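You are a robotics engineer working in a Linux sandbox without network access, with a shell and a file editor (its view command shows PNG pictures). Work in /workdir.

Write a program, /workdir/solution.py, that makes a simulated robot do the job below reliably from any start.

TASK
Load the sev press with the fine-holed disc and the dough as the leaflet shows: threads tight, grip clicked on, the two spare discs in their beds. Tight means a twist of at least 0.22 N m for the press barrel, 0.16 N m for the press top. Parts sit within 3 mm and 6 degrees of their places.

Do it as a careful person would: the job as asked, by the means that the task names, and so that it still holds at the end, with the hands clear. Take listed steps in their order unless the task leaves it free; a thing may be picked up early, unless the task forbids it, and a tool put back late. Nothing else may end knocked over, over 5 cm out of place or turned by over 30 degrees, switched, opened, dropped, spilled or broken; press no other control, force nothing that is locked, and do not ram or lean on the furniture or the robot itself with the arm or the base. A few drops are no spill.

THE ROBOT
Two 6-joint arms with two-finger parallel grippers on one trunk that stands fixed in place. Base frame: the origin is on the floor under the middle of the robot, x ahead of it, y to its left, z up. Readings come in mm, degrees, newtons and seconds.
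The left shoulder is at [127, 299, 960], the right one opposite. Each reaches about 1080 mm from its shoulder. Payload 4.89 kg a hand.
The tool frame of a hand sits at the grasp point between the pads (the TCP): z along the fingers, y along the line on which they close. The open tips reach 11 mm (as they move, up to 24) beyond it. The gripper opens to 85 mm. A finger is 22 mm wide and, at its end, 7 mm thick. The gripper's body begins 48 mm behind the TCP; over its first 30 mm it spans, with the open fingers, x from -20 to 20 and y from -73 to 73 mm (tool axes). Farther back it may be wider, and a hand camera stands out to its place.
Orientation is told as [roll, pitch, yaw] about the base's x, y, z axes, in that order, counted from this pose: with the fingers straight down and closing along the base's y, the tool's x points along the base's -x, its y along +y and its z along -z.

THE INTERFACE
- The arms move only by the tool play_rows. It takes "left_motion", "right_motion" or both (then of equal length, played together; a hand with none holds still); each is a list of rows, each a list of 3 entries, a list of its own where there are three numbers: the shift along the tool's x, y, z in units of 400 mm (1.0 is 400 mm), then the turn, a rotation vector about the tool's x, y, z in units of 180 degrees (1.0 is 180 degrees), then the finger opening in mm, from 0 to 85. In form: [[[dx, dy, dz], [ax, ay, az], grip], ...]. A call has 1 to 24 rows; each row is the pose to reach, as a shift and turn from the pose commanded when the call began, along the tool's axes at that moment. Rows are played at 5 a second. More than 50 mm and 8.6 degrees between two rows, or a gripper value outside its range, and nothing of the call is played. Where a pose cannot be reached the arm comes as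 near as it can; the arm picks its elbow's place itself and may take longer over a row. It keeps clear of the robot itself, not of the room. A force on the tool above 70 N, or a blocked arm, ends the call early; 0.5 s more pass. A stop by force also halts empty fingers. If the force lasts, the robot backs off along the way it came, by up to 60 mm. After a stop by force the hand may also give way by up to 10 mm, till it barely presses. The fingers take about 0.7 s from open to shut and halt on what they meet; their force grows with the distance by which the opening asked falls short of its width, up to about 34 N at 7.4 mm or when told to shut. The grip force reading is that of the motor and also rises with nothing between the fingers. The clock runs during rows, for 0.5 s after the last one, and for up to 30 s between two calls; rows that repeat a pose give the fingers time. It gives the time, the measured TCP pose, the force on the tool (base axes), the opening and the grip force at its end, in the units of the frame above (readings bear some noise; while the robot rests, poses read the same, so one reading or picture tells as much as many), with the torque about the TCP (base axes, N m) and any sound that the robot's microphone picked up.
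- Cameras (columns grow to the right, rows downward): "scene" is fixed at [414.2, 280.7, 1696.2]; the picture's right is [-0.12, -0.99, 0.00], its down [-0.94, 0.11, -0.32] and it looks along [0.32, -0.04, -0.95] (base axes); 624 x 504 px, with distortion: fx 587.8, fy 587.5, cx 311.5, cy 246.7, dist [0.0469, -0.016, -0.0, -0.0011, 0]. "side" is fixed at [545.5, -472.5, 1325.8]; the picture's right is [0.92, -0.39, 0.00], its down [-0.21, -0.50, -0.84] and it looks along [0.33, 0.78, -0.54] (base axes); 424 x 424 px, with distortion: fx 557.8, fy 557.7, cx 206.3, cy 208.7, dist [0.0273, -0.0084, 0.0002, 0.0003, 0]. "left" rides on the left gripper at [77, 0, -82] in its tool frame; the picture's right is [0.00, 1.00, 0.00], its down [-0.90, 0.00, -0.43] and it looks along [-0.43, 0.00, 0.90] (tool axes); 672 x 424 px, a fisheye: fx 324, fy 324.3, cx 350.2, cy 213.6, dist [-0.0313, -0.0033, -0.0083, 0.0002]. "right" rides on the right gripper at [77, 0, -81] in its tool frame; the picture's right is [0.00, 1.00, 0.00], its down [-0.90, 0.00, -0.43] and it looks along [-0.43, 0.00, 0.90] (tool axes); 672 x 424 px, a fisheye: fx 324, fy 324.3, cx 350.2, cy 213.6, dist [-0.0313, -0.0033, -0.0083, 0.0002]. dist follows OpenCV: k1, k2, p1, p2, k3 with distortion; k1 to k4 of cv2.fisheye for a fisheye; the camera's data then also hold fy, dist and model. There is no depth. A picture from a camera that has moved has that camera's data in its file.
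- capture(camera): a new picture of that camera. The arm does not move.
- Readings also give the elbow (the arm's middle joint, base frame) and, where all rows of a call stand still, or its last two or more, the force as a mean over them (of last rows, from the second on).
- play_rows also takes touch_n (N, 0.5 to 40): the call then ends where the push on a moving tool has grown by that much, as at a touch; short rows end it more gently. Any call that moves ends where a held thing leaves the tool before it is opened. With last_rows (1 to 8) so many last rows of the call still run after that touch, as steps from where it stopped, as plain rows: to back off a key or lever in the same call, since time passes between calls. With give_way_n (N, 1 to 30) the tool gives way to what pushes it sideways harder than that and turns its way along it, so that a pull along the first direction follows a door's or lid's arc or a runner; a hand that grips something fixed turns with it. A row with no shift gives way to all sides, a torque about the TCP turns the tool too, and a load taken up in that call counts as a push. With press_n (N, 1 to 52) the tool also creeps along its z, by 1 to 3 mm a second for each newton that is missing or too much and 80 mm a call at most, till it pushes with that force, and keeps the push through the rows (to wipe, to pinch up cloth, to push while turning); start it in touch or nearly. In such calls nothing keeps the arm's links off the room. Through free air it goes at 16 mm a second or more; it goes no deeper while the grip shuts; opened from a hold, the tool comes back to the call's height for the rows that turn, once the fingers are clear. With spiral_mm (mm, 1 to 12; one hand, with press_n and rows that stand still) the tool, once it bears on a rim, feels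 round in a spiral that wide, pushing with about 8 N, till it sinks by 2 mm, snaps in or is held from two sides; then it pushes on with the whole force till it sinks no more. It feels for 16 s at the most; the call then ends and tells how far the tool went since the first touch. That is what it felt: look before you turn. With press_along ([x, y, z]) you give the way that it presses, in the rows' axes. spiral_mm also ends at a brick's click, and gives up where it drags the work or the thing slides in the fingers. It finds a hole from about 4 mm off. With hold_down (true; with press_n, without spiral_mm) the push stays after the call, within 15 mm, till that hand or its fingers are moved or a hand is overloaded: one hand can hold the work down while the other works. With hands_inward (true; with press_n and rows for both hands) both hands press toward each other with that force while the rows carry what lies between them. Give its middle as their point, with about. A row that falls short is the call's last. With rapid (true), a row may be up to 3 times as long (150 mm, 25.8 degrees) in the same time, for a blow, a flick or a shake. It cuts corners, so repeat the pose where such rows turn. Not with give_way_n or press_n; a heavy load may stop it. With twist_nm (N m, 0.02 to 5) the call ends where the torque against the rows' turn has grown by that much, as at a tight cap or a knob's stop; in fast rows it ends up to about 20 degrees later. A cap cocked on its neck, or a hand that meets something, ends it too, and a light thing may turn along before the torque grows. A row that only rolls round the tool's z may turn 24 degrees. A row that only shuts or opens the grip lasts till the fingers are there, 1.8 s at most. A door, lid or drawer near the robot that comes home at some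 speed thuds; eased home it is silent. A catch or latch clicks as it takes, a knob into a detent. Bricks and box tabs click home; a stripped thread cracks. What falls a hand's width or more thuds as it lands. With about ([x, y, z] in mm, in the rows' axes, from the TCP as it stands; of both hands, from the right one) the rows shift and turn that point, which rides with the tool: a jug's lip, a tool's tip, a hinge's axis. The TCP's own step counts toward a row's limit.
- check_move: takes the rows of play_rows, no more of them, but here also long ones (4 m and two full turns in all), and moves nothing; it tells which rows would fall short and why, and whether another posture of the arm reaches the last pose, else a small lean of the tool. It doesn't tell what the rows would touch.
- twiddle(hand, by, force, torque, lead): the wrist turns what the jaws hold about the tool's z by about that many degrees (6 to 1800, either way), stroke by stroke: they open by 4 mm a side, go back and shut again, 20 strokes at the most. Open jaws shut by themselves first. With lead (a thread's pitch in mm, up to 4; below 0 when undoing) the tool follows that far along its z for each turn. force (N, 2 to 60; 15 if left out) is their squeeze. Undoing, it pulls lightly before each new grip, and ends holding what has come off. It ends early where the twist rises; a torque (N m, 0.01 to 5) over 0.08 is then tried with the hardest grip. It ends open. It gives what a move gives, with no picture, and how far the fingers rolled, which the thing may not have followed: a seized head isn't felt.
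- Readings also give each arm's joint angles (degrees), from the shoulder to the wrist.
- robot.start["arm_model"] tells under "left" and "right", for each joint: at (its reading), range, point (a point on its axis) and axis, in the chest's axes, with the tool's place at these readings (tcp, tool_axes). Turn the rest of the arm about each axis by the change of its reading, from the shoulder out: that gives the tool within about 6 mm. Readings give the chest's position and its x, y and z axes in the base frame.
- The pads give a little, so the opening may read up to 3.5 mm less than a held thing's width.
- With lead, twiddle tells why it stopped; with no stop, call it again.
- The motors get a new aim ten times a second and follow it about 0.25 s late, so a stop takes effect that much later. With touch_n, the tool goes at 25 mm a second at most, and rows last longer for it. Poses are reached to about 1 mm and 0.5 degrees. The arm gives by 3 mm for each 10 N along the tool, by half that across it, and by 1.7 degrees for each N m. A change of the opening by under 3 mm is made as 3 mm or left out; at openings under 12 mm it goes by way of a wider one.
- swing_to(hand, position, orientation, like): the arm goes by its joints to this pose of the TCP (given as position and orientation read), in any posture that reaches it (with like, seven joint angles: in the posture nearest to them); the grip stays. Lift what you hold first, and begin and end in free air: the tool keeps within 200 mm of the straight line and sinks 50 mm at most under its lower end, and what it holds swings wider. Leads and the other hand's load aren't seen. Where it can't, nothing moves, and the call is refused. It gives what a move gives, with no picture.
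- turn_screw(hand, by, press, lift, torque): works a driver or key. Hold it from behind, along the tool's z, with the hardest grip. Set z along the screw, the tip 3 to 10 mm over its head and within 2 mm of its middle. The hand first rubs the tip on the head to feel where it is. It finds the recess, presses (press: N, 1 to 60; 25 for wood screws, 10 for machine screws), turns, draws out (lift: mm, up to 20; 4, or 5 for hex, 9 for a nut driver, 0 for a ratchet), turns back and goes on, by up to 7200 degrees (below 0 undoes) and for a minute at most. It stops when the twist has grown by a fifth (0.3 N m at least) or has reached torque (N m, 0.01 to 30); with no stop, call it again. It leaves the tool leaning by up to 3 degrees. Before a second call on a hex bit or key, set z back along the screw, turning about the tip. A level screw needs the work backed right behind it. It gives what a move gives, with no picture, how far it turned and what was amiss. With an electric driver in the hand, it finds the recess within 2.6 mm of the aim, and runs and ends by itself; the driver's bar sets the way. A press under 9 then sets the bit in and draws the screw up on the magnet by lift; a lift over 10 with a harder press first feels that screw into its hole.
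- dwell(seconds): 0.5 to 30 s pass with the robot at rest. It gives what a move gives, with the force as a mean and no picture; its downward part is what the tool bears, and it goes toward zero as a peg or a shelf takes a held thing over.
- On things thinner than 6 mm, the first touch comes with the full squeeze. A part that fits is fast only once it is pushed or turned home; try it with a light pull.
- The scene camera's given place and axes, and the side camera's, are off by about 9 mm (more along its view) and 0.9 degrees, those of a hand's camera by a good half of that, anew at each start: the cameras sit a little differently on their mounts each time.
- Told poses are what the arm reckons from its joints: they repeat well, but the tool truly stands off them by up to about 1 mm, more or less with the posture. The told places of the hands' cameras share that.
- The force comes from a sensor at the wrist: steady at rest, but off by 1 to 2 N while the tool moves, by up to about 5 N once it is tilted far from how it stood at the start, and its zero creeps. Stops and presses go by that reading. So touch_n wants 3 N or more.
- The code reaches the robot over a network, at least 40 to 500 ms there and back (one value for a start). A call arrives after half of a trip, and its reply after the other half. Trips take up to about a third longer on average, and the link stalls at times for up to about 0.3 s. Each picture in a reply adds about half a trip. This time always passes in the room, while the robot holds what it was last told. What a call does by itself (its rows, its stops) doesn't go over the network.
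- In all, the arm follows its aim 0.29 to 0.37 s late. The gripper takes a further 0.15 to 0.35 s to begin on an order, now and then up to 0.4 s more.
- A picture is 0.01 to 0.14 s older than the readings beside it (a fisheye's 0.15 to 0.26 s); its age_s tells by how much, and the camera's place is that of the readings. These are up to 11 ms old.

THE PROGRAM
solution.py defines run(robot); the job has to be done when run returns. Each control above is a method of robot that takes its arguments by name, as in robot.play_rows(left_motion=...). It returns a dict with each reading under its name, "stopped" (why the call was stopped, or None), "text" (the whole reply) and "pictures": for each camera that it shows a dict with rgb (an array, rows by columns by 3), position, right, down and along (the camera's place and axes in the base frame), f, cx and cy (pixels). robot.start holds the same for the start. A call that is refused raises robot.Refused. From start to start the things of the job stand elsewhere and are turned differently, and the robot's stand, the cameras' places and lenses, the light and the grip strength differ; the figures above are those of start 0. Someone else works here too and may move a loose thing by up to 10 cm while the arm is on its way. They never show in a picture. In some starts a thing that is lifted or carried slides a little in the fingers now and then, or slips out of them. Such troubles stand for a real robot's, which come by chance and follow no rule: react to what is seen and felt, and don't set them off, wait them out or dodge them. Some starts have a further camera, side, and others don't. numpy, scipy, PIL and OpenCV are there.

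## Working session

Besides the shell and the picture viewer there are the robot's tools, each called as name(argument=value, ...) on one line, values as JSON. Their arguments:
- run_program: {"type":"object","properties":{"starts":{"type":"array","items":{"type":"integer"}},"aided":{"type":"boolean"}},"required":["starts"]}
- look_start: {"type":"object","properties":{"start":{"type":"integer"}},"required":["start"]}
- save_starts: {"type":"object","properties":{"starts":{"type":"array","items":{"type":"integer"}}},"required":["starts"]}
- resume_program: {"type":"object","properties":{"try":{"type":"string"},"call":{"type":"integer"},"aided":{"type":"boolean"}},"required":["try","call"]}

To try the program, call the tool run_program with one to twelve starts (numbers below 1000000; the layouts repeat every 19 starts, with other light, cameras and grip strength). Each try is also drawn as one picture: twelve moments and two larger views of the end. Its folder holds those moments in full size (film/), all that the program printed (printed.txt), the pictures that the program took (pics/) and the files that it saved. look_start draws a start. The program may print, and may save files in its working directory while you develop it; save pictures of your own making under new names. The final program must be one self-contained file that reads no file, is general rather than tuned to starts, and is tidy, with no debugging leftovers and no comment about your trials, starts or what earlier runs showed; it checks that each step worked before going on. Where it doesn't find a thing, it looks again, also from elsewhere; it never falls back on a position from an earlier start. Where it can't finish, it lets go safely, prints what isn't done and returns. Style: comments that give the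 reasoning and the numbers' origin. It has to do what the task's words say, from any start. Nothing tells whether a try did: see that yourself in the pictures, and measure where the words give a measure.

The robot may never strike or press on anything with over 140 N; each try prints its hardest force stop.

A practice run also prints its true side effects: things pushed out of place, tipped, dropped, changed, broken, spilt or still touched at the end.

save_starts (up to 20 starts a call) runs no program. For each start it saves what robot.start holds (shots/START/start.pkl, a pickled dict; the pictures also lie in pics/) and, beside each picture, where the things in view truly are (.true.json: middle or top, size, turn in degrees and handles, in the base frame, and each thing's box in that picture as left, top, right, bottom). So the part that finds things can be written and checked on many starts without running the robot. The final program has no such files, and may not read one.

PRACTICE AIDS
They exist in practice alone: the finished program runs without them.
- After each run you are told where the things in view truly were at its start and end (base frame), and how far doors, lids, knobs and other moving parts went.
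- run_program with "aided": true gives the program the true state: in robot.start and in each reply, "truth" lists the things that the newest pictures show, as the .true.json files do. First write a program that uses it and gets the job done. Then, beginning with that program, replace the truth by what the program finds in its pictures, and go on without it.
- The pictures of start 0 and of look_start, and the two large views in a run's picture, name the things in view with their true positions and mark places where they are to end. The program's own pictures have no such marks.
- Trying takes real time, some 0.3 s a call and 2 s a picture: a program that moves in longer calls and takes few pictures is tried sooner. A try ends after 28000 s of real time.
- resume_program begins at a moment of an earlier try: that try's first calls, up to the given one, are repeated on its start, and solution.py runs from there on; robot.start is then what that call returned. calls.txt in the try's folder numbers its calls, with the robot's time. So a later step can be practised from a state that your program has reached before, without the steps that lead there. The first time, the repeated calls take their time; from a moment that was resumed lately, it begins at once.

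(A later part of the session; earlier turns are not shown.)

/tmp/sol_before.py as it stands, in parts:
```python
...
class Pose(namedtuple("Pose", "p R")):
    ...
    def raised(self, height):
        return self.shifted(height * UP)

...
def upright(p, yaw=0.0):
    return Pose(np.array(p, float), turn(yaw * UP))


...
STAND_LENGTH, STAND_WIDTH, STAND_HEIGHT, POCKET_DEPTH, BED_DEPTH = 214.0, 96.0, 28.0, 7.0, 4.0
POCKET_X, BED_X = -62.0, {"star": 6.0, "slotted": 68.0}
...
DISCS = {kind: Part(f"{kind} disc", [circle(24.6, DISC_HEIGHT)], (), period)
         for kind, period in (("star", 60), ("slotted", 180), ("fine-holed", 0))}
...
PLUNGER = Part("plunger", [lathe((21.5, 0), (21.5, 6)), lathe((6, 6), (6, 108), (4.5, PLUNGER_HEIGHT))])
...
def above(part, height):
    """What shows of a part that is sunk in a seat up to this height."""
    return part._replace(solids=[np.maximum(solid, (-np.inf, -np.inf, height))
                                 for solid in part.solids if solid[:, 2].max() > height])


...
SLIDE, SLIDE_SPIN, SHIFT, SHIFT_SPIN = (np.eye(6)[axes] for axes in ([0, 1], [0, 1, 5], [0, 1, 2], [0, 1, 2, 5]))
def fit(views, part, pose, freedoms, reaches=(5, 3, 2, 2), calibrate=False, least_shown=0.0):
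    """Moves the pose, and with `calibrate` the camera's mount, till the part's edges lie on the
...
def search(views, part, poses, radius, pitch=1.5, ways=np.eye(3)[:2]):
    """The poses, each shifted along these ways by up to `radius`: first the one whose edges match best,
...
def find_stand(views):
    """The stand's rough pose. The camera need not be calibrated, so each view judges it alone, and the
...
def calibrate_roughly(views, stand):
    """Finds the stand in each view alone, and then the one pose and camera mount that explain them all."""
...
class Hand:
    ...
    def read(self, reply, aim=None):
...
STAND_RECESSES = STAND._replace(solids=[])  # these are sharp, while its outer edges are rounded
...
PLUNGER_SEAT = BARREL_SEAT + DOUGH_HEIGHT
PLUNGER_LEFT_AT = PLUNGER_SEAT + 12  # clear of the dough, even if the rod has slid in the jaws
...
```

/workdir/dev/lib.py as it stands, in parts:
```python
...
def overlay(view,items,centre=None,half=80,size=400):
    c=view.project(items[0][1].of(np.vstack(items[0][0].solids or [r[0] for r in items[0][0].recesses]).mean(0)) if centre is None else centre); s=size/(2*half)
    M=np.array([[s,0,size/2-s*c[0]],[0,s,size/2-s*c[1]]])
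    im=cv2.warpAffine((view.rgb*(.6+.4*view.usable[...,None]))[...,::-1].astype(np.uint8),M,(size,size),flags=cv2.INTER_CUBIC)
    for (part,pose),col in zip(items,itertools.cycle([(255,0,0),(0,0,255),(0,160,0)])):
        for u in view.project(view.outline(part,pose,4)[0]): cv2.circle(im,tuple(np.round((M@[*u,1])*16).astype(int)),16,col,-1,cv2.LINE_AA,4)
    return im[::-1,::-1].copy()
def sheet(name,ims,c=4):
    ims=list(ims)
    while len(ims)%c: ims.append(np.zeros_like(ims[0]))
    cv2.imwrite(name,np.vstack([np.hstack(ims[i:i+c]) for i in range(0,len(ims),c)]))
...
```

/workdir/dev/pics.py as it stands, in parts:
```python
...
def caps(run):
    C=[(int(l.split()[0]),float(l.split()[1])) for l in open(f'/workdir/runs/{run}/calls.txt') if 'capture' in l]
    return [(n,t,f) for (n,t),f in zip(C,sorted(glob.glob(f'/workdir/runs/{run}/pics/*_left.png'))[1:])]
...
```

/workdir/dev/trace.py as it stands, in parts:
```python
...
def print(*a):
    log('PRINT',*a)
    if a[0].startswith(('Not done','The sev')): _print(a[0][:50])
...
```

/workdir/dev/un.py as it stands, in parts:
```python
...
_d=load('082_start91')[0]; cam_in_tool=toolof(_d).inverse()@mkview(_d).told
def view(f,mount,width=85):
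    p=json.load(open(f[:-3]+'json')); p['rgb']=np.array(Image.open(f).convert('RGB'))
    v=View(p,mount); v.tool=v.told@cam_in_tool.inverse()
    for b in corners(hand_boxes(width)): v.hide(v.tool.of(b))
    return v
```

```bash
cd /workdir && cat src/g_work.py | tail -c +29801; cat runs/092_start136/printed.txt; echo ------; cat runs/092_start144/printed.txt; cat dev/un.py dev/pics.py dev/rs.py; cat dev/lib.py
```

```text
plunger into the barrel: the plunger is not in its place
plunger into the barrel: there is no room to take the plunger
plunger into the barrel: the plunger cannot be freed
plunger into the barrel: the plunger is not in its place
plunger into the barrel: there is no room to take the plunger
plunger into the barrel: the hand met something over the plunger
plunger down onto the dough: the plunger is not in its place
plunger down onto the dough: the plunger is not in its place
The sev press is loaded.
------
slotted disc into its bed: the slotted disc is not in its place
slotted disc into its bed: the jaws did not get hold of the slotted disc
slotted disc into its bed: the slotted disc is not in its place
slotted disc into its bed: the jaws did not get hold of the slotted disc
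slotted disc into its bed: the slotted disc is not in its place
slotted disc into its bed: the jaws did not get hold of the slotted disc
slotted disc into its bed: the slotted disc is not in its place
slotted disc into its bed: the jaws did not get hold of the slotted disc
The sev press is loaded.
exec(open('/workdir/dev/lib.py').read())
from PIL import Image
sys.path.insert(0,'/workdir/dev'); from pics import caps
_d=load('082_start91')[0]; cam_in_tool=toolof(_d).inverse()@mkview(_d).told
def view(f,mount,width=85):
    p=json.load(open(f[:-3]+'json')); p['rgb']=np.array(Image.open(f).convert('RGB'))
    v=View(p,mount); v.tool=v.told@cam_in_tool.inverse()
    for b in corners(hand_boxes(width)): v.hide(v.tool.of(b))
    return v
# lists the captures of an untraced run: call, time, file, camera place
import glob,json,sys,os
def caps(run):
    C=[(int(l.split()[0]),float(l.split()[1])) for l in open(f'/workdir/runs/{run}/calls.txt') if 'capture' in l]
    return [(n,t,f) for (n,t),f in zip(C,sorted(glob.glob(f'/workdir/runs/{run}/pics/*_left.png'))[1:])]
if __name__=='__main__':
    for n,t,f in caps(sys.argv[1]):
        if int(sys.argv[2])<=n<=int(sys.argv[3]): print(n,[round(x) for x in json.load(open(f[:-3]+'json'))['position']],end='; ')
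# usage: rs.py RUN CALL STEP [experiment]: builds a solution.py that goes on from that step
import sys,pickle,os,numpy as np
run,call,step=sys.argv[1],int(sys.argv[2]),sys.argv[3]
D=[d for d in pickle.load(open(f'/workdir/runs/{run}/D.pkl','rb')) if d['n']<=call][-1]
os.system('sh /workdir/dev/build.sh dbg')
poses={k:(np.asarray(p).tolist(),np.asarray(R).tolist()) for k,(p,R) in D['poses'].items()}
stub=f'''
def resumed(robot):
    job=Job(robot); JOB[0]=job
    job.hand.mount[:]={D['mount'].tolist()}; job.hand.frame_offsets=[job.hand.mount[6:].copy()]*20
    poses={poses}
    parts={{p.name:p for p in job.loose+[STAND,LEAFLET]}}
    for k,(p,R) in poses.items(): job.scene.note(parts[k],Pose(np.array(p),np.array(R)))
    job.scene.table=poses['stand'][0][2]
    for p in list(job.loose):
        if p.name in poses and over_stand(job.scene.poses['stand'],job.scene.poses[p.name].p): job.loose.remove(p); job.fitted.append(p)
    steps=job.steps()
    while {step!r} not in steps[0].name: steps.pop(0)
    return job,steps
def _run(robot):
    job,steps=resumed(robot)
    while steps and job.attempt(steps[0]): steps.pop(0)
    print('left',[s.name for s in steps])
'''
if len(sys.argv)>4: stub+=open(f'/workdir/dev/{sys.argv[4]}.py').read()
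open('/workdir/solution.py','a').write(stub)
import glob,pickle,sys,json
for f in sorted(glob.glob('/workdir/src/[a-y]_*.py')): exec(compile(open(f).read(),f,'exec'))
np.set_printoptions(precision=2,suppress=True,linewidth=170)
def overlay(view,items,centre=None,half=80,size=400):
    c=view.project(items[0][1].of(np.vstack(items[0][0].solids or [r[0] for r in items[0][0].recesses]).mean(0)) if centre is None else centre); s=size/(2*half)
    M=np.array([[s,0,size/2-s*c[0]],[0,s,size/2-s*c[1]]])
    im=cv2.warpAffine((view.rgb*(.6+.4*view.usable[...,None]))[...,::-1].astype(np.uint8),M,(size,size),flags=cv2.INTER_CUBIC)
    for (part,pose),col in zip(items,itertools.cycle([(255,0,0),(0,0,255),(0,160,0)])):
        for u in view.project(view.outline(part,pose,4)[0]): cv2.circle(im,tuple(np.round((M@[*u,1])*16).astype(int)),16,col,-1,cv2.LINE_AA,4)
    return im[::-1,::-1].copy()
def sheet(name,ims,c=4):
    ims=list(ims)
    while len(ims)%c: ims.append(np.zeros_like(ims[0]))
    cv2.imwrite(name,np.vstack([np.hstack(ims[i:i+c]) for i in range(0,len(ims),c)]))
def toolof(d):
    r=d['read']; return Pose(vec(*r['left_position']),Rotation.from_euler('xyz',r['left_orientation'],degrees=True).as_matrix()@FINGERS_DOWN)
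def mount0(D): return np.r_[np.zeros(6),np.mean([toolof(d).of(CAMERA_PLACE)-d['pic']['position'] for d in D if d['cam']=='left'],0)]
def mkview(d,mount=None):
    if 'png' in d['pic']: d['pic']['rgb']=cv2.imdecode(d['pic'].pop('png'),1)
    if mount is None: mount=d['mount'].copy()
    if d['cam']!='left': return View(d['pic'],np.zeros(9))
    tool=toolof(d); v=View(d['pic'],mount)
    for b in hand_boxes(d['read']['left_grip_width']): v.hide(tool.of(list(itertools.product(*b.T))))
    return v
def tpose(t):
    if t['tilt']>45:
        R=turn(t['yaw']*UP)@turn(vec(0,90,0)); return Pose(vec(*t['centre'])-52.5*R[:,2],R)
    return upright([*t['centre'][:2],t['foot_top_z'][0]],t['yaw'])
def load(run): return pickle.load(open(glob.glob(f'/workdir/runs/{run}*/D.pkl')[0],'rb'))
def shapefit(sets,make,x,fr=SLIDE_SPIN):
    def cost(x):
        part=make(*x); r=[]
        for vs,g in sets:
            p,m=fit(vs,part,g,fr,(2,2))
            for v in vs:
                X,n=v.outline(part,p); u=v.project(X); mi,h=v.nearest_edges(u,n,2.5); k=(sample(v.usable,u[None])[0]>.99); r+=list(np.where(h>5,mi,2)[k])
        return np.mean(np.log1p((np.array(r)/.5)**2))
    x=np.array(x,float); best=cost(x); b0=best
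    for st in (.8,.4,.2,.1):
        for _ in range(3):
            for i in range(len(x)):
                for s in (st,-st):
                    y=x.copy(); y[i]+=s; c=cost(y)
                    if c<best: best,x=c,y; break
    print(x,round(b0,3),round(best,3)); return x
def loadk(k): return pickle.load(open(glob.glob(f'/workdir/runs/01[78]_start{k}/D.pkl')[0],'rb'))
def alltruth(D):
    T={}
    for d in D: T.update(d['truth'])
    return T

PARTS={p.name:p for p in [STAND,*DISCS.values(),RING,BARREL,DOUGH,PLUNGER,TOP,GRIP]}
TN={'ring':'six-sided ring','barrel':'press barrel','dough':'potato dough roll','top':'press top','grip':'wooden palm grip','stand':'sev press stand'}

class FakeRobot:
    Refused=KeyError
    def __init__(s,d): s.start={**d['read'],**{k.replace('left','right'):v for k,v in d['read'].items()}}
PARTS={p.name:p for p in [STAND,LEAFLET,RING,BARREL,DOUGH,PLUNGER,TOP,GRIP,*DISCS.values()]}
def mkjob(D,n):
    d=[d for d in D if d['n']>=n][0]; J=Job(FakeRobot(d)); d0=[x for x in D if 'star disc' in x['step']][0]
    J.scene.table=d['poses']['stand'][0][2]
    for k,p in d0['poses'].items():
        if k.endswith('disc'): J.scene.note_post(PARTS[k],p[0])
        if k!='leaflet': J.scene.firm_ground.append(middle(PARTS[k],Pose(*p)))
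    for k,p in d['poses'].items():
        if k in PARTS: J.scene.note(PARTS[k],Pose(*p))
    J.scene.firm_ground+=list(J.scene.points['stand'][::10]); J.scene.points['other things']=np.zeros((0,3))
    return J
```

```bash
cd /workdir && cat src/c_view.py src/d_find.py
```

```text
# ---------------------------------------------------------------- pictures and shape fitting

def sample(image, pixels, how=cv2.INTER_LINEAR):
    pixels = pixels.astype(np.float32)
    return cv2.remap(image, pixels[..., 0], pixels[..., 1], how)


class View:
    """One picture with its camera. `mount` corrects the told pose: a shift and a turn in the camera's
    axes, then a shift in the base's. A camera's pictures share it, so a calibration reaches them all."""

    def __init__(self, picture, mount):
        axes = np.array([picture["right"], picture["down"], picture["along"]], float).T
        self.told = Pose(vec(*picture["position"]), Rotation.from_matrix(axes).as_matrix())
        self.mount = mount
        self.focal = vec(picture["f"], picture.get("fy", picture["f"]))
        self.centre = vec(picture["cx"], picture["cy"])
        self.dist = np.array(picture.get("dist", np.zeros(5)), float)
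        self.fisheye = picture.get("model") == "fisheye"
        self.rgb = cv2.GaussianBlur(np.asarray(picture["rgb"], np.float32), (0, 0), 0.7)
        self.usable = np.zeros(self.rgb.shape[:2], np.float32)
        self.usable[4:-4, 4:-4] = 1
        if self.fisheye:  # the lens's image circle ends about 60 degrees off its axis
            rows, columns = np.indices(self.usable.shape)
            self.usable[np.hypot(columns - self.centre[0], rows - self.centre[1]) > self.focal[0]] = 0
        # Every part is redder than it is blue, measured against the white table: the picture's bright pixels.
        colours = self.rgb[self.usable > 0]
        ranked = colours[np.argsort(colours.sum(1))]
        red, green, blue = np.moveaxis(self.rgb / np.median(ranked[len(ranked) * 6 // 10:], 0), -1, 0)
        self.warmth = (red - blue) / (red + 0.1)
        self.redness, self.yellowness = (red - green) / (red + 0.1), (green - blue) / (green + 0.1)

    def contrast(self):
        """The steepest relative change of colour near each pixel."""
        return ndimage.maximum_filter(edge_strength(np.log(self.rgb + 20)), 7)

    @property
    def camera(self):
        return self.told.shifted(self.mount[6:]) @ Pose(self.mount[:3], turn(self.mount[3:6]))

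    def project(self, points):
        x, y, z = np.moveaxis(self.camera.into(points), -1, 0)
        k = self.dist
        if self.fisheye:
            r = np.hypot(x, y) + 1e-9
            t = np.minimum(np.arctan2(r, z), 1.4)
            scale = t * np.polyval([k[3], k[2], k[1], k[0], 1], t * t) / r
            u, v = x * scale, y * scale
        else:
            x, y = np.clip(x / z, -1.2, 1.2), np.clip(y / z, -1.2, 1.2)
            r2 = x * x + y * y
            scale = np.polyval([k[4], k[1], k[0], 1], r2)
            u = x * scale + 2 * k[2] * x * y + k[3] * (r2 + 2 * x * x)
            v = y * scale + k[2] * (r2 + 2 * y * y) + 2 * k[3] * x * y
        return np.stack([u, v], -1) * self.focal + self.centre

    def hide(self, solid, margin=5):
        """Ignore the pixels that a convex solid covers."""
        hull = cv2.convexHull(np.round(self.project(solid)).astype(np.int32))
        cv2.fillConvexPoly(self.usable, hull, 0)
        cv2.polylines(self.usable, [hull], True, 0, 2 * margin)

    def outline(self, part, pose, spacing=2.5):
        """Points of the part's visible edges, `spacing` pixels apart, and their outward normals
        in the picture."""
        eye = self.camera.p
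        ahead = unit(pose.p - eye)
        across = unit(np.cross(self.camera.R[:, 1], ahead))
        pinhole = Pose(eye, np.c_[across, np.cross(ahead, across), ahead])

        def flat(points):  # a pinhole view, in which straight edges stay straight
            q = pinhole.into(points)
            return q[:, :2] / q[:, 2:] * self.focal[0]

        def trace(loop):
            loop = np.vstack([loop, loop[:1]])
            length = np.r_[0, np.cumsum(norm(np.diff(flat(loop), axis=0)))]
            marks = np.arange(spacing / 2, length[-1] - 0.1, spacing)
            return [np.stack([np.interp(marks + d, length, c) for c in loop.T], 1) for d in (0, 0.1)]

        solids = [pose.of(solid) for solid in part.solids]
        loops = [s[cv2.convexHull(flat(s).astype(np.float32), returnPoints=False)[:, 0]] for s in solids]
        pairs = []
        for loop in loops:
            points, onward = trace(loop)
            for other in (flat(o).astype(np.float32) for o in loops if o is not loop):
                shows = np.array([cv2.pointPolygonTest(other, tuple(q), True) < -0.5 for q in flat(points)], bool)
                points, onward = points[shows], onward[shows]
            pairs.append((points, onward))
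        for rim, depth, opens in part.recesses:
            if (pose.into(eye)[2] - rim[0, 2]) * opens < 0:  # away from the camera
                continue
            # Where the recess's wall faces the camera, the clear edge is the one at the wall's foot.
            points, onward = trace(pose.of(rim))
            faces = np.sum(np.cross(pose.R[:, 2], onward - points) * (eye - points), 1) > 0
            sink = np.outer(faces, depth * pose.R[:, 2])
            pairs.append((points - sink, onward - sink))
        points, onward = (np.vstack(column) for column in zip(*pairs))
        along = unit(self.project(onward) - self.project(points))
        return points, np.c_[along[:, 1], -along[:, 0]]

    def nearest_edges(self, pixels, normals, reach):
        """Along each normal, the offset of the strongest colour step within reach, and its height."""
        offsets = np.arange(-reach - 0.75, reach + 0.76, 0.25)
        profile = sample(self.rgb, pixels[:, None] + offsets[:, None] * normals[:, None], cv2.INTER_CUBIC)
        step = norm(profile[:, 4:] - profile[:, :-4])
        before, here, after = step[:, :-2], step[:, 1:-1], step[:, 2:]
        peaks = here * ((here >= before) & (here > after))
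        best = np.argmax(peaks * np.exp(-0.5 * (offsets[3:-3] / reach) ** 2), 1)
        a, b, c, height = (x[np.arange(len(best)), best] for x in (before, here, after, peaks))
        return offsets[3:-3][best] + 0.125 * np.clip((c - a) / (2 * b - a - c + 1e-6), -1, 1), height


# Which of a pose's six freedoms (shift x, y, z, turn x, y, z) a fit may use.
SLIDE, SLIDE_SPIN, SHIFT, SHIFT_SPIN = (np.eye(6)[axes] for axes in ([0, 1], [0, 1, 5], [0, 1, 2], [0, 1, 2, 5]))


def fit(views, part, pose, freedoms, reaches=(5, 3, 2, 2), calibrate=False, least_shown=0.0):
    """Moves the pose, and with `calibrate` the camera's mount, till the part's edges lie on the
    pictures' edges. Gives the pose and the share of visible edge points that match within a pixel.
    Of all the points, the share `least_shown` counts as visible in any case."""
    count, match = len(freedoms), 0.0
    for reach in reaches:
        slopes, misses, visible, total = [], [], 0, 0
        for view in views:
            points, normals = view.outline(part, pose)
            pixels = view.project(points)
            miss, height = view.nearest_edges(pixels, normals, reach)
            shows = sample(view.usable, pixels[None])[0] > 0.99
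            visible, total = visible + shows.sum(), total + len(shows)
            keep = shows & (height > 5)  # grey levels per pixel: above the cameras' grain
            slope = np.stack([np.sum((view.project(points + 0.1 * e) - pixels) * normals, 1) * 10
                              for e in np.eye(3)], 1)
            columns = np.c_[slope, np.radians(np.cross(points - pose.p, slope))] @ freedoms.T
            if calibrate:
                eye, axes = view.camera
                columns = np.c_[columns, -slope @ axes, -np.radians(np.cross(points - eye, slope)) @ axes]
            slopes.append(columns[keep])
            misses.append(miss[keep])
        slopes, misses = np.vstack(slopes), np.concatenate(misses)
        if len(misses) < 10:
            return pose, 0.0
        step = np.zeros(slopes.shape[1])
        for scale in np.geomspace(reach, max(0.5, reach / 5), 6):  # ever harder on stray edges
            weighted = slopes.T / (1 + ((misses - slopes @ step) / scale) ** 2)
            step = np.linalg.solve(weighted @ slopes + 0.05 * np.eye(len(step)), weighted @ misses)
        change = step[:count] @ freedoms
        pose = Pose(pose.p + change[:3], turn(change[3:]) @ pose.R)
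        if calibrate:
            views[0].mount[:6] += step[count:]
        match = np.sum(np.abs(misses - slopes @ step) < 1) / max(visible, least_shown * total)
    return pose, match


def search(views, part, poses, radius, pitch=1.5, ways=np.eye(3)[:2]):
    """The poses, each shifted along these ways by up to `radius`: first the one whose edges match best,
    then the best elsewhere, and so on."""
    steps = np.arange(-(radius // pitch), radius // pitch + 1) * pitch
    shifts = np.array([s for s in itertools.product(steps, repeat=len(ways)) if norm(s) <= radius]) @ ways
    scores = np.zeros((len(poses), len(shifts)))
    for view, (index, pose) in itertools.product(views, enumerate(poses)):
        half = max(1.2, 0.7 * pitch * view.focal[0] / norm(pose.p - view.camera.p))
        points, normals = view.outline(part, pose, max(5, 2 * half))
        pixels = view.project(points + shifts[:, None])
        step = norm(sample(view.rgb, pixels + half * normals) - sample(view.rgb, pixels - half * normals))
        # Steps count up to 40 grey levels, so that a whole outline beats a piece of a stark one.
        scores[index] += np.where(sample(view.usable, pixels) > 0.99, np.minimum(step, 40), 15).mean(1)
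    while scores.any():
        index, shift = np.unravel_index(scores.argmax(), scores.shape)
        yield poses[index].shifted(shifts[shift])
        scores[:, norm(shifts - shifts[shift]) < 15] = 0


def disc_pattern(kind):
    """The edges of a disc's openings, drawn at 4 pixels a mm round the picture's middle."""
    if kind == "star":
        shapes = [circle(1, 0, corners=12)[:, :2] * np.tile([5.0, 11.5], 6)[:, None]]
    elif kind == "slotted":
        shapes = [vec((-x, y - 1.2), (x, y - 1.2), (x, y + 1.2), (-x, y + 1.2))
                  for x, y in ((12, -10), (16, 0), (12, 10))]
    else:
        shapes = [circle(0.9, 0, x, y, 8)[:, :2]
                  for n in range(5) for x, y, _ in circle(4.5 * n, 0, corners=max(1, 6 * n))]
    drawing = np.zeros((169, 169), np.uint8)
    cv2.fillPoly(drawing, [np.round((s * 4 + 84) * 16).astype(np.int32) for s in shapes], 255, cv2.LINE_AA, 4)
    return edge_strength(cv2.GaussianBlur(drawing.astype(np.float32), (0, 0), 1.5))


def edge_strength(image):
    squares = sum(cv2.Sobel(image, cv2.CV_32F, *order) ** 2 for order in ((1, 0), (0, 1)))
    return np.sqrt(np.atleast_3d(squares).sum(2)) / 8


def read_disc(view, pose):
    """Which disc lies at the pose: the part, its pose turned like its pattern, and the likeness."""
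    x, y = np.meshgrid(*[np.arange(-84, 85) / 4] * 2)
    pixels = view.project(pose.of(np.stack([x, y, np.full_like(x, DISC_HEIGHT - 0.5)], -1)))
    inside = (np.hypot(x, y) < 20.5) & (sample(view.usable, pixels) > 0.99)
    if inside.sum() < 5000:  # a quarter of the face
        return None, pose, 0.0
    seen = np.sqrt(edge_strength(sample(view.rgb, pixels))[inside])
    guesses = []
    for kind, disc in DISCS.items():
        pattern, period = np.sqrt(disc_pattern(kind)), disc.period or 60
        for angle in range(-period // 2, period // 2):
            turned = cv2.warpAffine(pattern, cv2.getRotationMatrix2D((84, 84), -angle, 1), (169, 169))
            guesses.append((np.corrcoef(seen, turned[inside])[0, 1], kind, angle))
    likeness, kind, angle = max(guesses)
    return DISCS[kind], pose @ upright((0, 0, 0), angle), likeness


# ---------------------------------------------------------------- finding things on the table

CELL = 2.0
GRID = np.stack(np.meshgrid(np.arange(520, 1200, CELL), np.arange(-220, 700, CELL), 0.0, indexing="ij"), -1)[:, :, 0]
# A part on its side has its axis this far from upright; plunger and grip rest on ends of unlike size.
LYING_TILT = {"barrel": 90.0, "dough": 90.0, "plunger": 98.6, "grip": 71.0}
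ENDS_ALIKE = ("barrel", "dough")
LEAST_MATCH = 0.62  # a part matches about 0.9 of its edges, another thing's outline about half


def is_disc(part):
    return part.name.endswith("disc")


def is_lying(part, pose):
    """Whether the part is on its side. The flat ones only ever lean on something."""
    return 45 < pose.tilt < 135 and not is_disc(part) and part is not RING


def faintness(part, pose):
    """How much less than usual the part may match: a lying plunger's steel rod mirrors the table."""
    return 0.15 * (part is PLUNGER and is_lying(part, pose))


def middle(part, pose):
    points = body(part)
    return pose.of((points.min(0) + points.max(0)) / 2)


def end_for_end(part, pose):
    """A part whose ends look alike, described with the other end as its underside."""
    return pose @ Pose(body(part)[:, 2].max() * UP, turn(vec(180, 0, 0)))


def spun_in_place(part, pose, angle):
    return pose.spun(angle).shifted(middle(part, pose) - middle(part, pose.spun(angle)))


def set_on(part, axes, z):
    """The part's pose with these axes and its lowest point at height z."""
    return Pose((z - (body(part) @ axes[2]).min() + DISC_HEIGHT * is_disc(part)) * UP, axes)  # a disc is its upper face


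def resting(part, z, tilt=0.0):
    """The part at rest on a top at height z, in all its turns, 10 degrees apart."""
    period = part.period if tilt % 180 == 0 else 180 if part.name in ENDS_ALIKE else 360
    pose = set_on(part, turn(vec(0, tilt, 0)), z) if tilt else upright(z * UP)
    return [pose.spun(yaw) for yaw in range(0, period or 1, 10)]


def table_map(views, z, measure, levels, values):
    """For each cell of the grid at height z, the mean over the views of a value given to that measure."""
    seen, total = 0.1, 0.0
    for view in views:
        pixels = view.project(GRID + z * UP)
        usable = sample(view.usable, pixels)
        total = total + usable * np.interp(sample(getattr(view, measure), pixels), levels, values)
        seen = seen + usable
    return total / seen


def likely_places(views, part, poses, count):
    """Places where the part's footprint, in one of the poses, is coloured and a band round it isn't."""
    widest = max(part.solids, key=lambda solid: np.ptp(solid[:, 0]))
    # The table's warmth stays under 0.06. Wood has 0.15 (in a glare) to 0.4, brass up to 0.7; that
    # step sets the discs off from their board. Squaring quells what only some views put in a cell.
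    wood = 0.75 if is_disc(part) else 1.0
    z = poses[0].of(widest)[:, 2].mean()
    coloured = table_map(views, z, "warmth", (0.06, 0.16, 0.4, 0.6), (0, wood, wood, 1)) ** 2
    scores = []
    for pose in poses:
        cells = (pose.of(body(part)) - middle(part, pose))[:, 1::-1] / CELL
        half = int(np.abs(cells).max()) + 8
        inside = np.zeros((2 * half + 1,) * 2, np.float32)
        cv2.fillConvexPoly(inside, cv2.convexHull(np.round(cells + half).astype(np.int32)), 1)
        band = cv2.dilate(inside, cv2.getStructuringElement(cv2.MORPH_ELLIPSE, (11, 11))) - inside
        if part is RING:  # the table shows through it
            cv2.circle(inside, (half, half), int(20 / CELL), 0, -1)
        scores.append(cv2.filter2D(coloured, -1, inside / inside.sum() - band / band.sum()))
    best, which = np.max(scores, 0), np.argmax(scores, 0)
    for _ in range(count):
        cell = np.unravel_index(best.argmax(), best.shape)
        if best[cell] < 0.05:
            return
        best[norm(GRID - GRID[cell]) < 25] = 0
        pose = poses[which[cell]]
        pose = pose.shifted((GRID[cell] - middle(part, pose)) * (1, 1, 0))
        yield pose
        if len(poses) == 36:  # a footprint hardly tells one end from the other
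            yield spun_in_place(part, pose, 180)


def locate(views, part, pose, radius=9.0):
    """The part's pose near a guess, at the same height, and how well its edges match there."""
    turns = is_lying(part, pose) or part.period and not is_disc(part)
    guesses = [spun_in_place(part, pose, angle) for angle in ((-6, -3, 0, 3, 6) if turns else (0,))]
    return fit(views, part, next(search(views, part, guesses, radius)), SLIDE_SPIN if turns else SLIDE, (3, 2, 2))


def stray_spots(views, part, table):
    """The middles of the things of the part's colour on which the views agree, largest first. The woods'
    yellowness stays under 0.3; brass has 0.4 to 0.6, the dough a little less. The grip has a redness
    of 0.3 to 0.4, the light wood 0.2."""
    cells = GRID[::2, ::2, None] + np.outer(table + np.arange(0, 160, 4), UP)
    votes = 0.0
    for view in views:
        pixels = view.project(cells.reshape(len(cells), -1, 3))
        colour = sample(view.redness + 0.13 if part is GRIP else view.yellowness, pixels)
        votes = votes + sample(view.usable, pixels) * np.interp(colour, (0.25, 0.4), (-2, 1))
    labels, count = ndimage.label(ndimage.binary_dilation(votes.reshape(cells.shape[:3]) > 1.3))
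    blobs = sorted((cells[labels == n + 1] for n in range(count)), key=len, reverse=True)
    return [blob.mean(0) for blob in blobs if 25 < np.ptp(blob[:, :2], axis=0).max() < 140]


def fallen_poses(views, part, spot, levels):
    """(match, pose), best first, for a part that has come to rest near the spot, however it lies, with
    its lowest point at one of these heights. A long part topples farther and needs finer angles."""
    size, found = np.ptp(body(part), axis=0).max(), []
    step, radius, pitch = (10, 77, 5.5) if size > 100 else (15, 50, 4.0)
    for tilt in range(0, 76 if is_disc(part) else 91 if part.name in ENDS_ALIKE else 181, step):
        yaws = np.linspace(0, 360, int(330 / step * np.sin(np.radians(tilt))) + 1, endpoint=False)
        axes = [turn(yaw * UP) @ turn(vec(0, tilt, 0)) @ turn(spin * UP)
                for yaw in yaws for spin in ((0, 20, 40) if part is RING else (0,))]
        poses = [set_on(part, R, z) for R in axes for z in levels]
        poses = [pose.shifted((spot - middle(part, pose)) * (1, 1, 0)) for pose in poses]
        guesses = itertools.islice(search(views, part, poses, radius, pitch), 4)
        found += [fit(views, part, guess, np.eye(6), (8, 5, 3, 2, 2), least_shown=0.5)[::-1] for guess in guesses]
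    found = sorted(found, key=lambda candidate: -candidate[0])[:10]
    found = [settled(views, part, *candidate, levels) for candidate in found]
    return sorted(found, key=lambda candidate: -candidate[0])


def settled(views, part, match, pose, levels):
    """Of a freely fitted pose and the nearest one that stands or lies plainly at one of the levels, the
    better one with its match. Three more freedoms raise any match by about 0.1, which is taken off.
    Where the two agree to within what a free fit errs, the part is taken to rest plainly."""
    if part.name in ENDS_ALIKE and pose.tilt > 90:
        pose = end_for_end(part, pose)
    if is_lying(part, pose):
        pose = Pose(pose.p, turn(pose.heading * UP) @ turn(vec(0, pose.tilt, 0)))
    tilt = min((0, 180, LYING_TILT.get(part.name, 90)), key=lambda tilt: abs(tilt - pose.tilt))
    axes = turn((pose.heading if tilt % 180 else pose.yaw) * UP) @ turn(vec(0, tilt, 0))
    plain = min((set_on(part, axes, z) for z in levels), key=lambda plain: abs(plain.p[2] - pose.p[2]))
    plain = locate(views, part, plain.shifted(pose.p * (1, 1, 0)))[0]
    plain, plain_match = fit(views, part, plain, SLIDE_SPIN, (2, 2), least_shown=0.5)
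    agree = abs(tilt - pose.tilt) < 3.5 and norm(middle(part, plain) - middle(part, pose)) < 2
    return max(plain_match, match - 0.1), plain if agree or plain_match > match - 0.1 else pose


def wedged_in(views, part, mouth):
    """The best pose and match of a part that sticks in a bore's mouth, at most 40 degrees from upright."""
    guesses = []
    for tilt in range(0, 41, 8):
        poses = [Pose(mouth, turn(yaw * UP) @ turn(vec(0, tilt, 0))) for yaw in range(0, 360 if tilt else 1, 20)]
        guesses.append(next(search(views, part, [pose.raised(-15) for pose in poses], 18, 3, np.eye(3))))
    return max((fit(views, part, guess, np.eye(6), (8, 5, 3, 2, 2)) for guess in guesses), key=lambda found: found[1])


def slid_to(view, part, tool, in_hand):
    """A held part's pose in the tool's axes, after it may have slid along the pads or turned on them."""
    ways, pads, believed = tool.R.T, vec(0, 0, 10), tool @ in_hand
    shifts = np.c_[ways, np.zeros((3, 3))]
    guesses = [tool @ Pose(pads, turn(vec(0, angle, 0))) @ in_hand.shifted(-pads) for angle in range(-12, 13, 2)]
    near, near_match = fit([view], part, believed, shifts, (3, 2, 2))
    seen, match = fit([view], part, next(search([view], part, guesses, 10, 1.0, ways[[0, 2]])),
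                      np.vstack([shifts, np.r_[0, 0, 0, ways[1]]]), (3, 2, 2))
    if match < near_match + 0.1:
        seen, match = near, near_match
    # One view errs by up to 2.5 mm along its rays, so only a change across them counts.
    old, new = believed.of(body(part)), seen.of(body(part))
    across = norm(np.cross(new - old, unit(old - view.camera.p))).max()
    return tool.inverse() @ seen if match > 0.7 and across > 1.6 else in_hand


def stand_in(view, guess):
    """The stand's pose and match in one view of a camera that is not yet calibrated. It may sit 20 mm
    off along its view, which puts the stand's ends a dozen pixels off."""
    pose = fit([view], STAND, next(search([view], STAND, [guess], 30, 3)), SHIFT_SPIN, (16, 12, 8, 5))[0]
    return fit([view], STAND, pose, np.eye(6))


def find_stand(views):
    """The stand's rough pose. The camera need not be calibrated, so each view judges it alone, and the
    second best counts."""
    guesses = []
    for guess in likely_places(views, STAND, resting(STAND, TABLE_HEIGHT), 4):
        pose, _ = locate(views, STAND, guess)
        guesses.append(sorted((stand_in(view, pose) for view in views), key=lambda found: found[1])[-2])
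    pose, match = max(guesses, key=lambda found: found[1], default=(None, 0))
    if match < 0.8:  # turned end for end, it still matches 0.7
        raise Trouble("the stand is not to be seen")
    return upright(pose.p, pose.yaw).at_height(TABLE_HEIGHT)


def calibrate_roughly(views, stand):
    """Finds the stand in each view alone, and then the one pose and camera mount that explain them all."""
    marks, seen = STAND.solids[0][::16], []
    for view in views:
        alone, match = stand_in(view, stand)
        if match > 0.7:
            seen.append((view, view.project(alone.of(marks))))
    if len(seen) < 4:
        raise Trouble("too few views show the stand")

    def misses(guess):
        views[0].mount[:6] = guess[4:]
        pose = stand.shifted(guess[:3]).spun(guess[3])
        return np.r_[np.ravel([view.project(pose.of(marks)) - pixels for view, pixels in seen]), guess[4:] / 10]

    best = least_squares(misses, np.zeros(10), loss="soft_l1").x
    views[0].mount[:6] = best[4:]
    return fit(views, STAND, stand.shifted(best[:3]).spun(best[3]), SHIFT_SPIN, calibrate=True)


def sightings(views, part, z, tilt=0.0):
    """(match, part, pose) for each place where the part seems to rest on a top at height z."""
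    for guess in likely_places(views, part, resting(part, z, tilt), 14):
        pose, match = locate(views, part, guess, 22 if part is LEAFLET else 9)  # a slope's footprint is vague
        if match > LEAST_MATCH:
            yield match, part, pose


def disc_sightings(views, z):
    """From afar the fine holes hardly show, so a disc without a clear star or slots is the fine one."""
    for match, disc, pose in sightings(views, DISCS["fine-holed"], z):
        read, turned, likeness = max((read_disc(view, pose) for view in views), key=lambda guess: guess[2])
        yield (match, read, turned) if likeness > 0.42 else (match, disc, pose)
```

```bash
cd /workdir && python3 dev/pics.py 092_start136 300 420; echo; sed -n 300,345p runs/092_start136/calls.txt | cut -c1-170; ls runs/092_start136
```

```text
302 [828, 284, 1075]; 305 [623, 401, 1121]; 308 [623, 101, 1121]; 311 [781, 131, 1106]; 314 [796, 402, 1113]; 317 [792, 217, 1118]; 320 [856, 292, 1117]; 324 [856, 141, 1118]; 327 [829, 151, 1075]; 330 [828, 284, 1075]; 333 [623, 401, 1121]; 336 [622, 101, 1120]; 339 [780, 130, 1106]; 342 [797, 401, 1114]; 345 [792, 216, 1118]; 348 [856, 292, 1118]; 351 [855, 141, 1118]; 354 [839, -53, 1031]; 357 [775, 22, 1031]; 360 [839, 98, 1031]; 363 [739, 314, 891]; 369 [829, 284, 1075]; 372 [829, 151, 1075]; 383 [833, 148, 1062]; 386 [833, 282, 1061]; 395 [833, 282, 1062]; 398 [833, 149, 1062]; 407 [834, 148, 1062]; 410 [834, 281, 1062]; 413 [760, 465, 888]; 
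300 641.7 s play_rows
301 642.8 s play_rows
302 643.1 s capture
303 647.5 s play_rows
304 648.6 s play_rows
305 648.9 s capture
306 653.1 s play_rows
307 654.2 s play_rows
308 654.5 s capture
309 657.9 s play_rows
310 659.0 s play_rows
311 659.4 s capture
312 663.3 s play_rows
313 664.5 s play_rows
314 664.8 s capture
315 674.1 s play_rows
316 675.2 s play_rows
317 675.5 s capture
318 679.5 s play_rows
319 680.6 s play_rows
320 680.9 s capture
321 686.9 s play_rows
322 688.0 s play_rows
323 689.2 s play_rows
324 689.5 s capture
325 722.4 s play_rows
326 723.5 s play_rows
327 723.9 s capture
328 729.0 s play_rows
329 730.2 s play_rows
330 730.5 s capture
331 734.8 s play_rows
332 735.9 s play_rows
333 736.2 s capture
334 740.4 s play_rows
335 741.5 s play_rows
336 741.8 s capture
337 745.2 s play_rows
338 746.3 s play_rows
339 746.7 s capture
340 750.6 s play_rows
341 751.8 s play_rows
342 752.1 s capture
343 762.0 s play_rows
344 763.2 s play_rows
345 763.5 s capture
calls.txt
film
film.png
pics
printed.txt
solution.py
```

```bash
cd /workdir && cat > tmp/p136.py <<'E'
exec(open('/workdir/dev/un.py').read())
run='092_start136'
C=caps(run); mount=np.zeros(9); mount[6:]=_d['mount'][6:]
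vs=[view(f,mount) for n,t,f in C[:10]]
stand,m=calibrate_roughly(vs[:7],find_stand(vs[:4])); print(stand.p,stand.yaw,m,mount)
stand,m=fit(vs,STAND_RECESSES,stand,SLIDE_SPIN,(8,6,4,3,2,2),True); print(stand.p,stand.yaw,m,mount)
ring=stand@upright((POCKET_X,0,STAND_HEIGHT-POCKET_DEPTH))
F={n:f for n,t,f in C}
ims=[]
for a,b,h,slack in ((327,330,PLUNGER_LEFT_AT,11),(369,372,PLUNGER_LEFT_AT,11),(383,386,PLUNGER_LEFT_AT,11),(395,398,PLUNGER_SEAT,3.5),(407,410,PLUNGER_SEAT,3.5)):
    V=[view(F[a],mount),view(F[b],mount)]; seat=ring.raised(h); shape=above(PLUNGER,6)
    pose,match=fit(V,shape,next(search(V,shape,[seat],3+slack,ways=np.eye(3))),SHIFT)
    print(a,pose.p-seat.p,match)
    ims+=[overlay(v,[(shape,pose)],half=110) for v in V]
sheet('tmp/a.png',ims,4)
E
python3 tmp/p136.py
```

```text
[833.06 269.76 740.05] 122.65302985331606 0.9694811800610377 [ 2.07  1.36 -1.88  0.06  0.69 -0.4   0.    0.    0.  ]
[832.98 269.94 740.05] 122.59117435867664 0.9708253358925144 [ 2.05  1.05 -1.26  0.01  0.67 -0.36  0.    0.    0.  ]
327 [ 7.87  1.99 -3.25] 0.4294478527607362
369 [ 5.52 -2.83  4.29] 0.6337209302325582
383 [  3.57   0.16 -12.02] 0.4
395 [1.7  0.44 1.78] 0.46987951807228917
407 [ 1.91 -0.34 -0.08] 0.5521472392638037
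```

View /workdir/tmp/a.png

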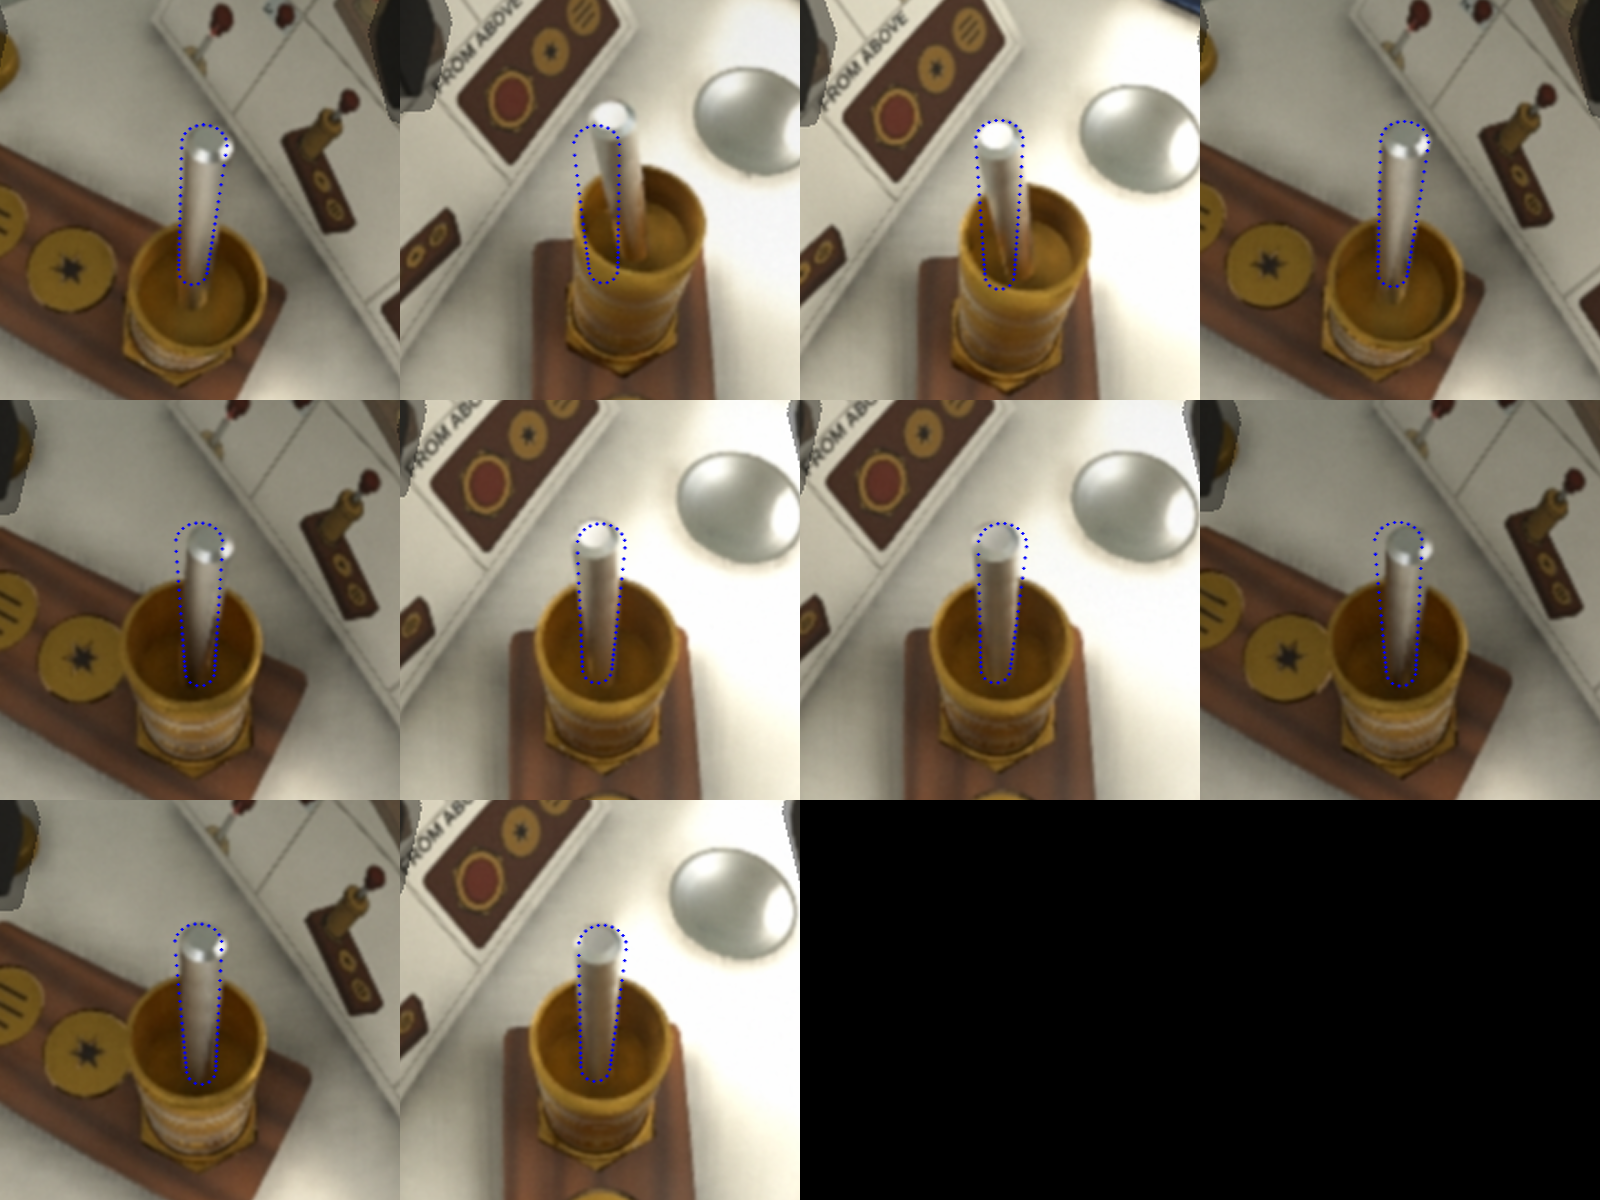

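```bash
cd /workdir && python3 dev/pics.py 092_start144 60 300; echo; cat > tmp/p144.py <<'E'
exec(open('/workdir/dev/un.py').read())
run='092_start144'
C=caps(run); mount=np.zeros(9); mount[6:]=_d['mount'][6:]
vs=[view(f,mount) for n,t,f in C[:10]]
stand,m=calibrate_roughly(vs[:7],find_stand(vs[:4])); print(stand.p,stand.yaw,m,mount)
stand,m=fit(vs,STAND_RECESSES,stand,SLIDE_SPIN,(8,6,4,3,2,2),True); print(stand.p,stand.yaw,m,mount)
seat=stand@upright((BED_X['slotted'],0,STAND_HEIGHT-BED_DEPTH))
F={n:f for n,t,f in C}
ims=[]
disc=DISCS['slotted']
for a in (75,82,121,124,136,158,167,189,198,220,229,251):
    if a not in F: print('no',a); continue
    v=view(F[a],mount)
    pose,match=fit([v],disc,next(search([v],disc,[seat],5)),SLIDE,(3,2,2))
    print(a,pose.p-seat.p,match)
    ims+=[overlay(v,[(disc,seat)],half=70)]
sheet('tmp/a.png',ims,4)
E
python3 tmp/p144.py; sed -n 74,112p runs/092_start144/calls.txt | cut -c1-200
```

```text
63 [817, 270, 895]; 66 [661, 230, 886]; 75 [781, 233, 892]; 82 [780, 220, 920]; 105 [623, 398, 1121]; 108 [623, 98, 1121]; 111 [780, 128, 1107]; 114 [795, 398, 1114]; 118 [780, 219, 906]; 121 [843, 295, 907]; 124 [844, 144, 906]; 127 [785, 188, 892]; 136 [780, 219, 917]; 158 [857, 291, 898]; 167 [780, 220, 917]; 189 [785, 188, 893]; 198 [780, 221, 917]; 220 [858, 292, 898]; 229 [781, 220, 917]; 251 [780, 220, 895]; 254 [685, 399, 883]; 262 [861, 343, 899]; 268 [897, 391, 906]; 271 [897, 257, 906]; 274 [709, 104, 885]; 283 [859, 333, 905]; 290 [858, 325, 921]; 298 [609, 540, 862]; 
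[898.1  274.58 740.09] -126.87184716538988 0.9483368719037509 [-2.74  2.4   4.1   0.07 -0.43 -0.51  0.    0.    0.  ]
[897.74 274.4  740.09] -126.80851232279299 0.9555817610062893 [-3.31  1.55  4.51 -0.07 -0.32 -0.5   0.    0.    0.  ]
75 [ 5.1  -2.53  0.  ] 0.1889763779527559
82 [0.95 1.64 0.  ] 0.7017543859649122
121 [-0.12 -0.03  0.  ] 0.9098360655737705
124 [-0.33  1.62  0.  ] 0.5371900826446281
136 [0.94 1.53 0.  ] 0.6869565217391305
158 [ 0.02 -0.14  0.  ] 0.8091603053435115
167 [0.88 1.02 0.  ] 0.7304347826086957
189 [0.59 1.22 0.  ] 0.6201550387596899
198 [1.04 1.44 0.  ] 0.6347826086956522
220 [ 0.27 -0.24  0.  ] 0.7846153846153846
229 [0.9  1.33 0.  ] 0.7586206896551724
251 [0.11 1.12 0.  ] 1.0
74 153.0 s play_rows
75 153.2 s capture
76 155.0 s play_rows
77 156.0 s play_rows
78 157.6 s play_rows
79 159.1 s play_rows
80 161.3 s play_rows
81 162.4 s play_rows
82 162.6 s capture
83 164.6 s play_rows
84 166.6 s play_rows
85 168.6 s play_rows
86 170.8 s play_rows
87 173.8 s play_rows
88 175.8 s play_rows
89 178.5 s play_rows
90 180.3 s play_rows
91 181.7 s play_rows
92 186.0 s play_rows
93 187.6 s play_rows
94 190.4 s play_rows
95 192.3 s play_rows
96 193.9 s play_rows
97 197.0 s play_rows
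98 199.0 s play_rows
99 201.0 s play_rows
100 203.1 s play_rows
101 204.7 s play_rows
102 210.4 s play_rows
103 211.8 s play_rows
104 212.8 s play_rows
105 213.0 s capture
106 217.0 s play_rows
107 218.0 s play_rows
108 218.2 s capture
109 221.4 s play_rows
110 222.4 s play_rows
111 222.6 s capture
112 226.4 s play_rows
```

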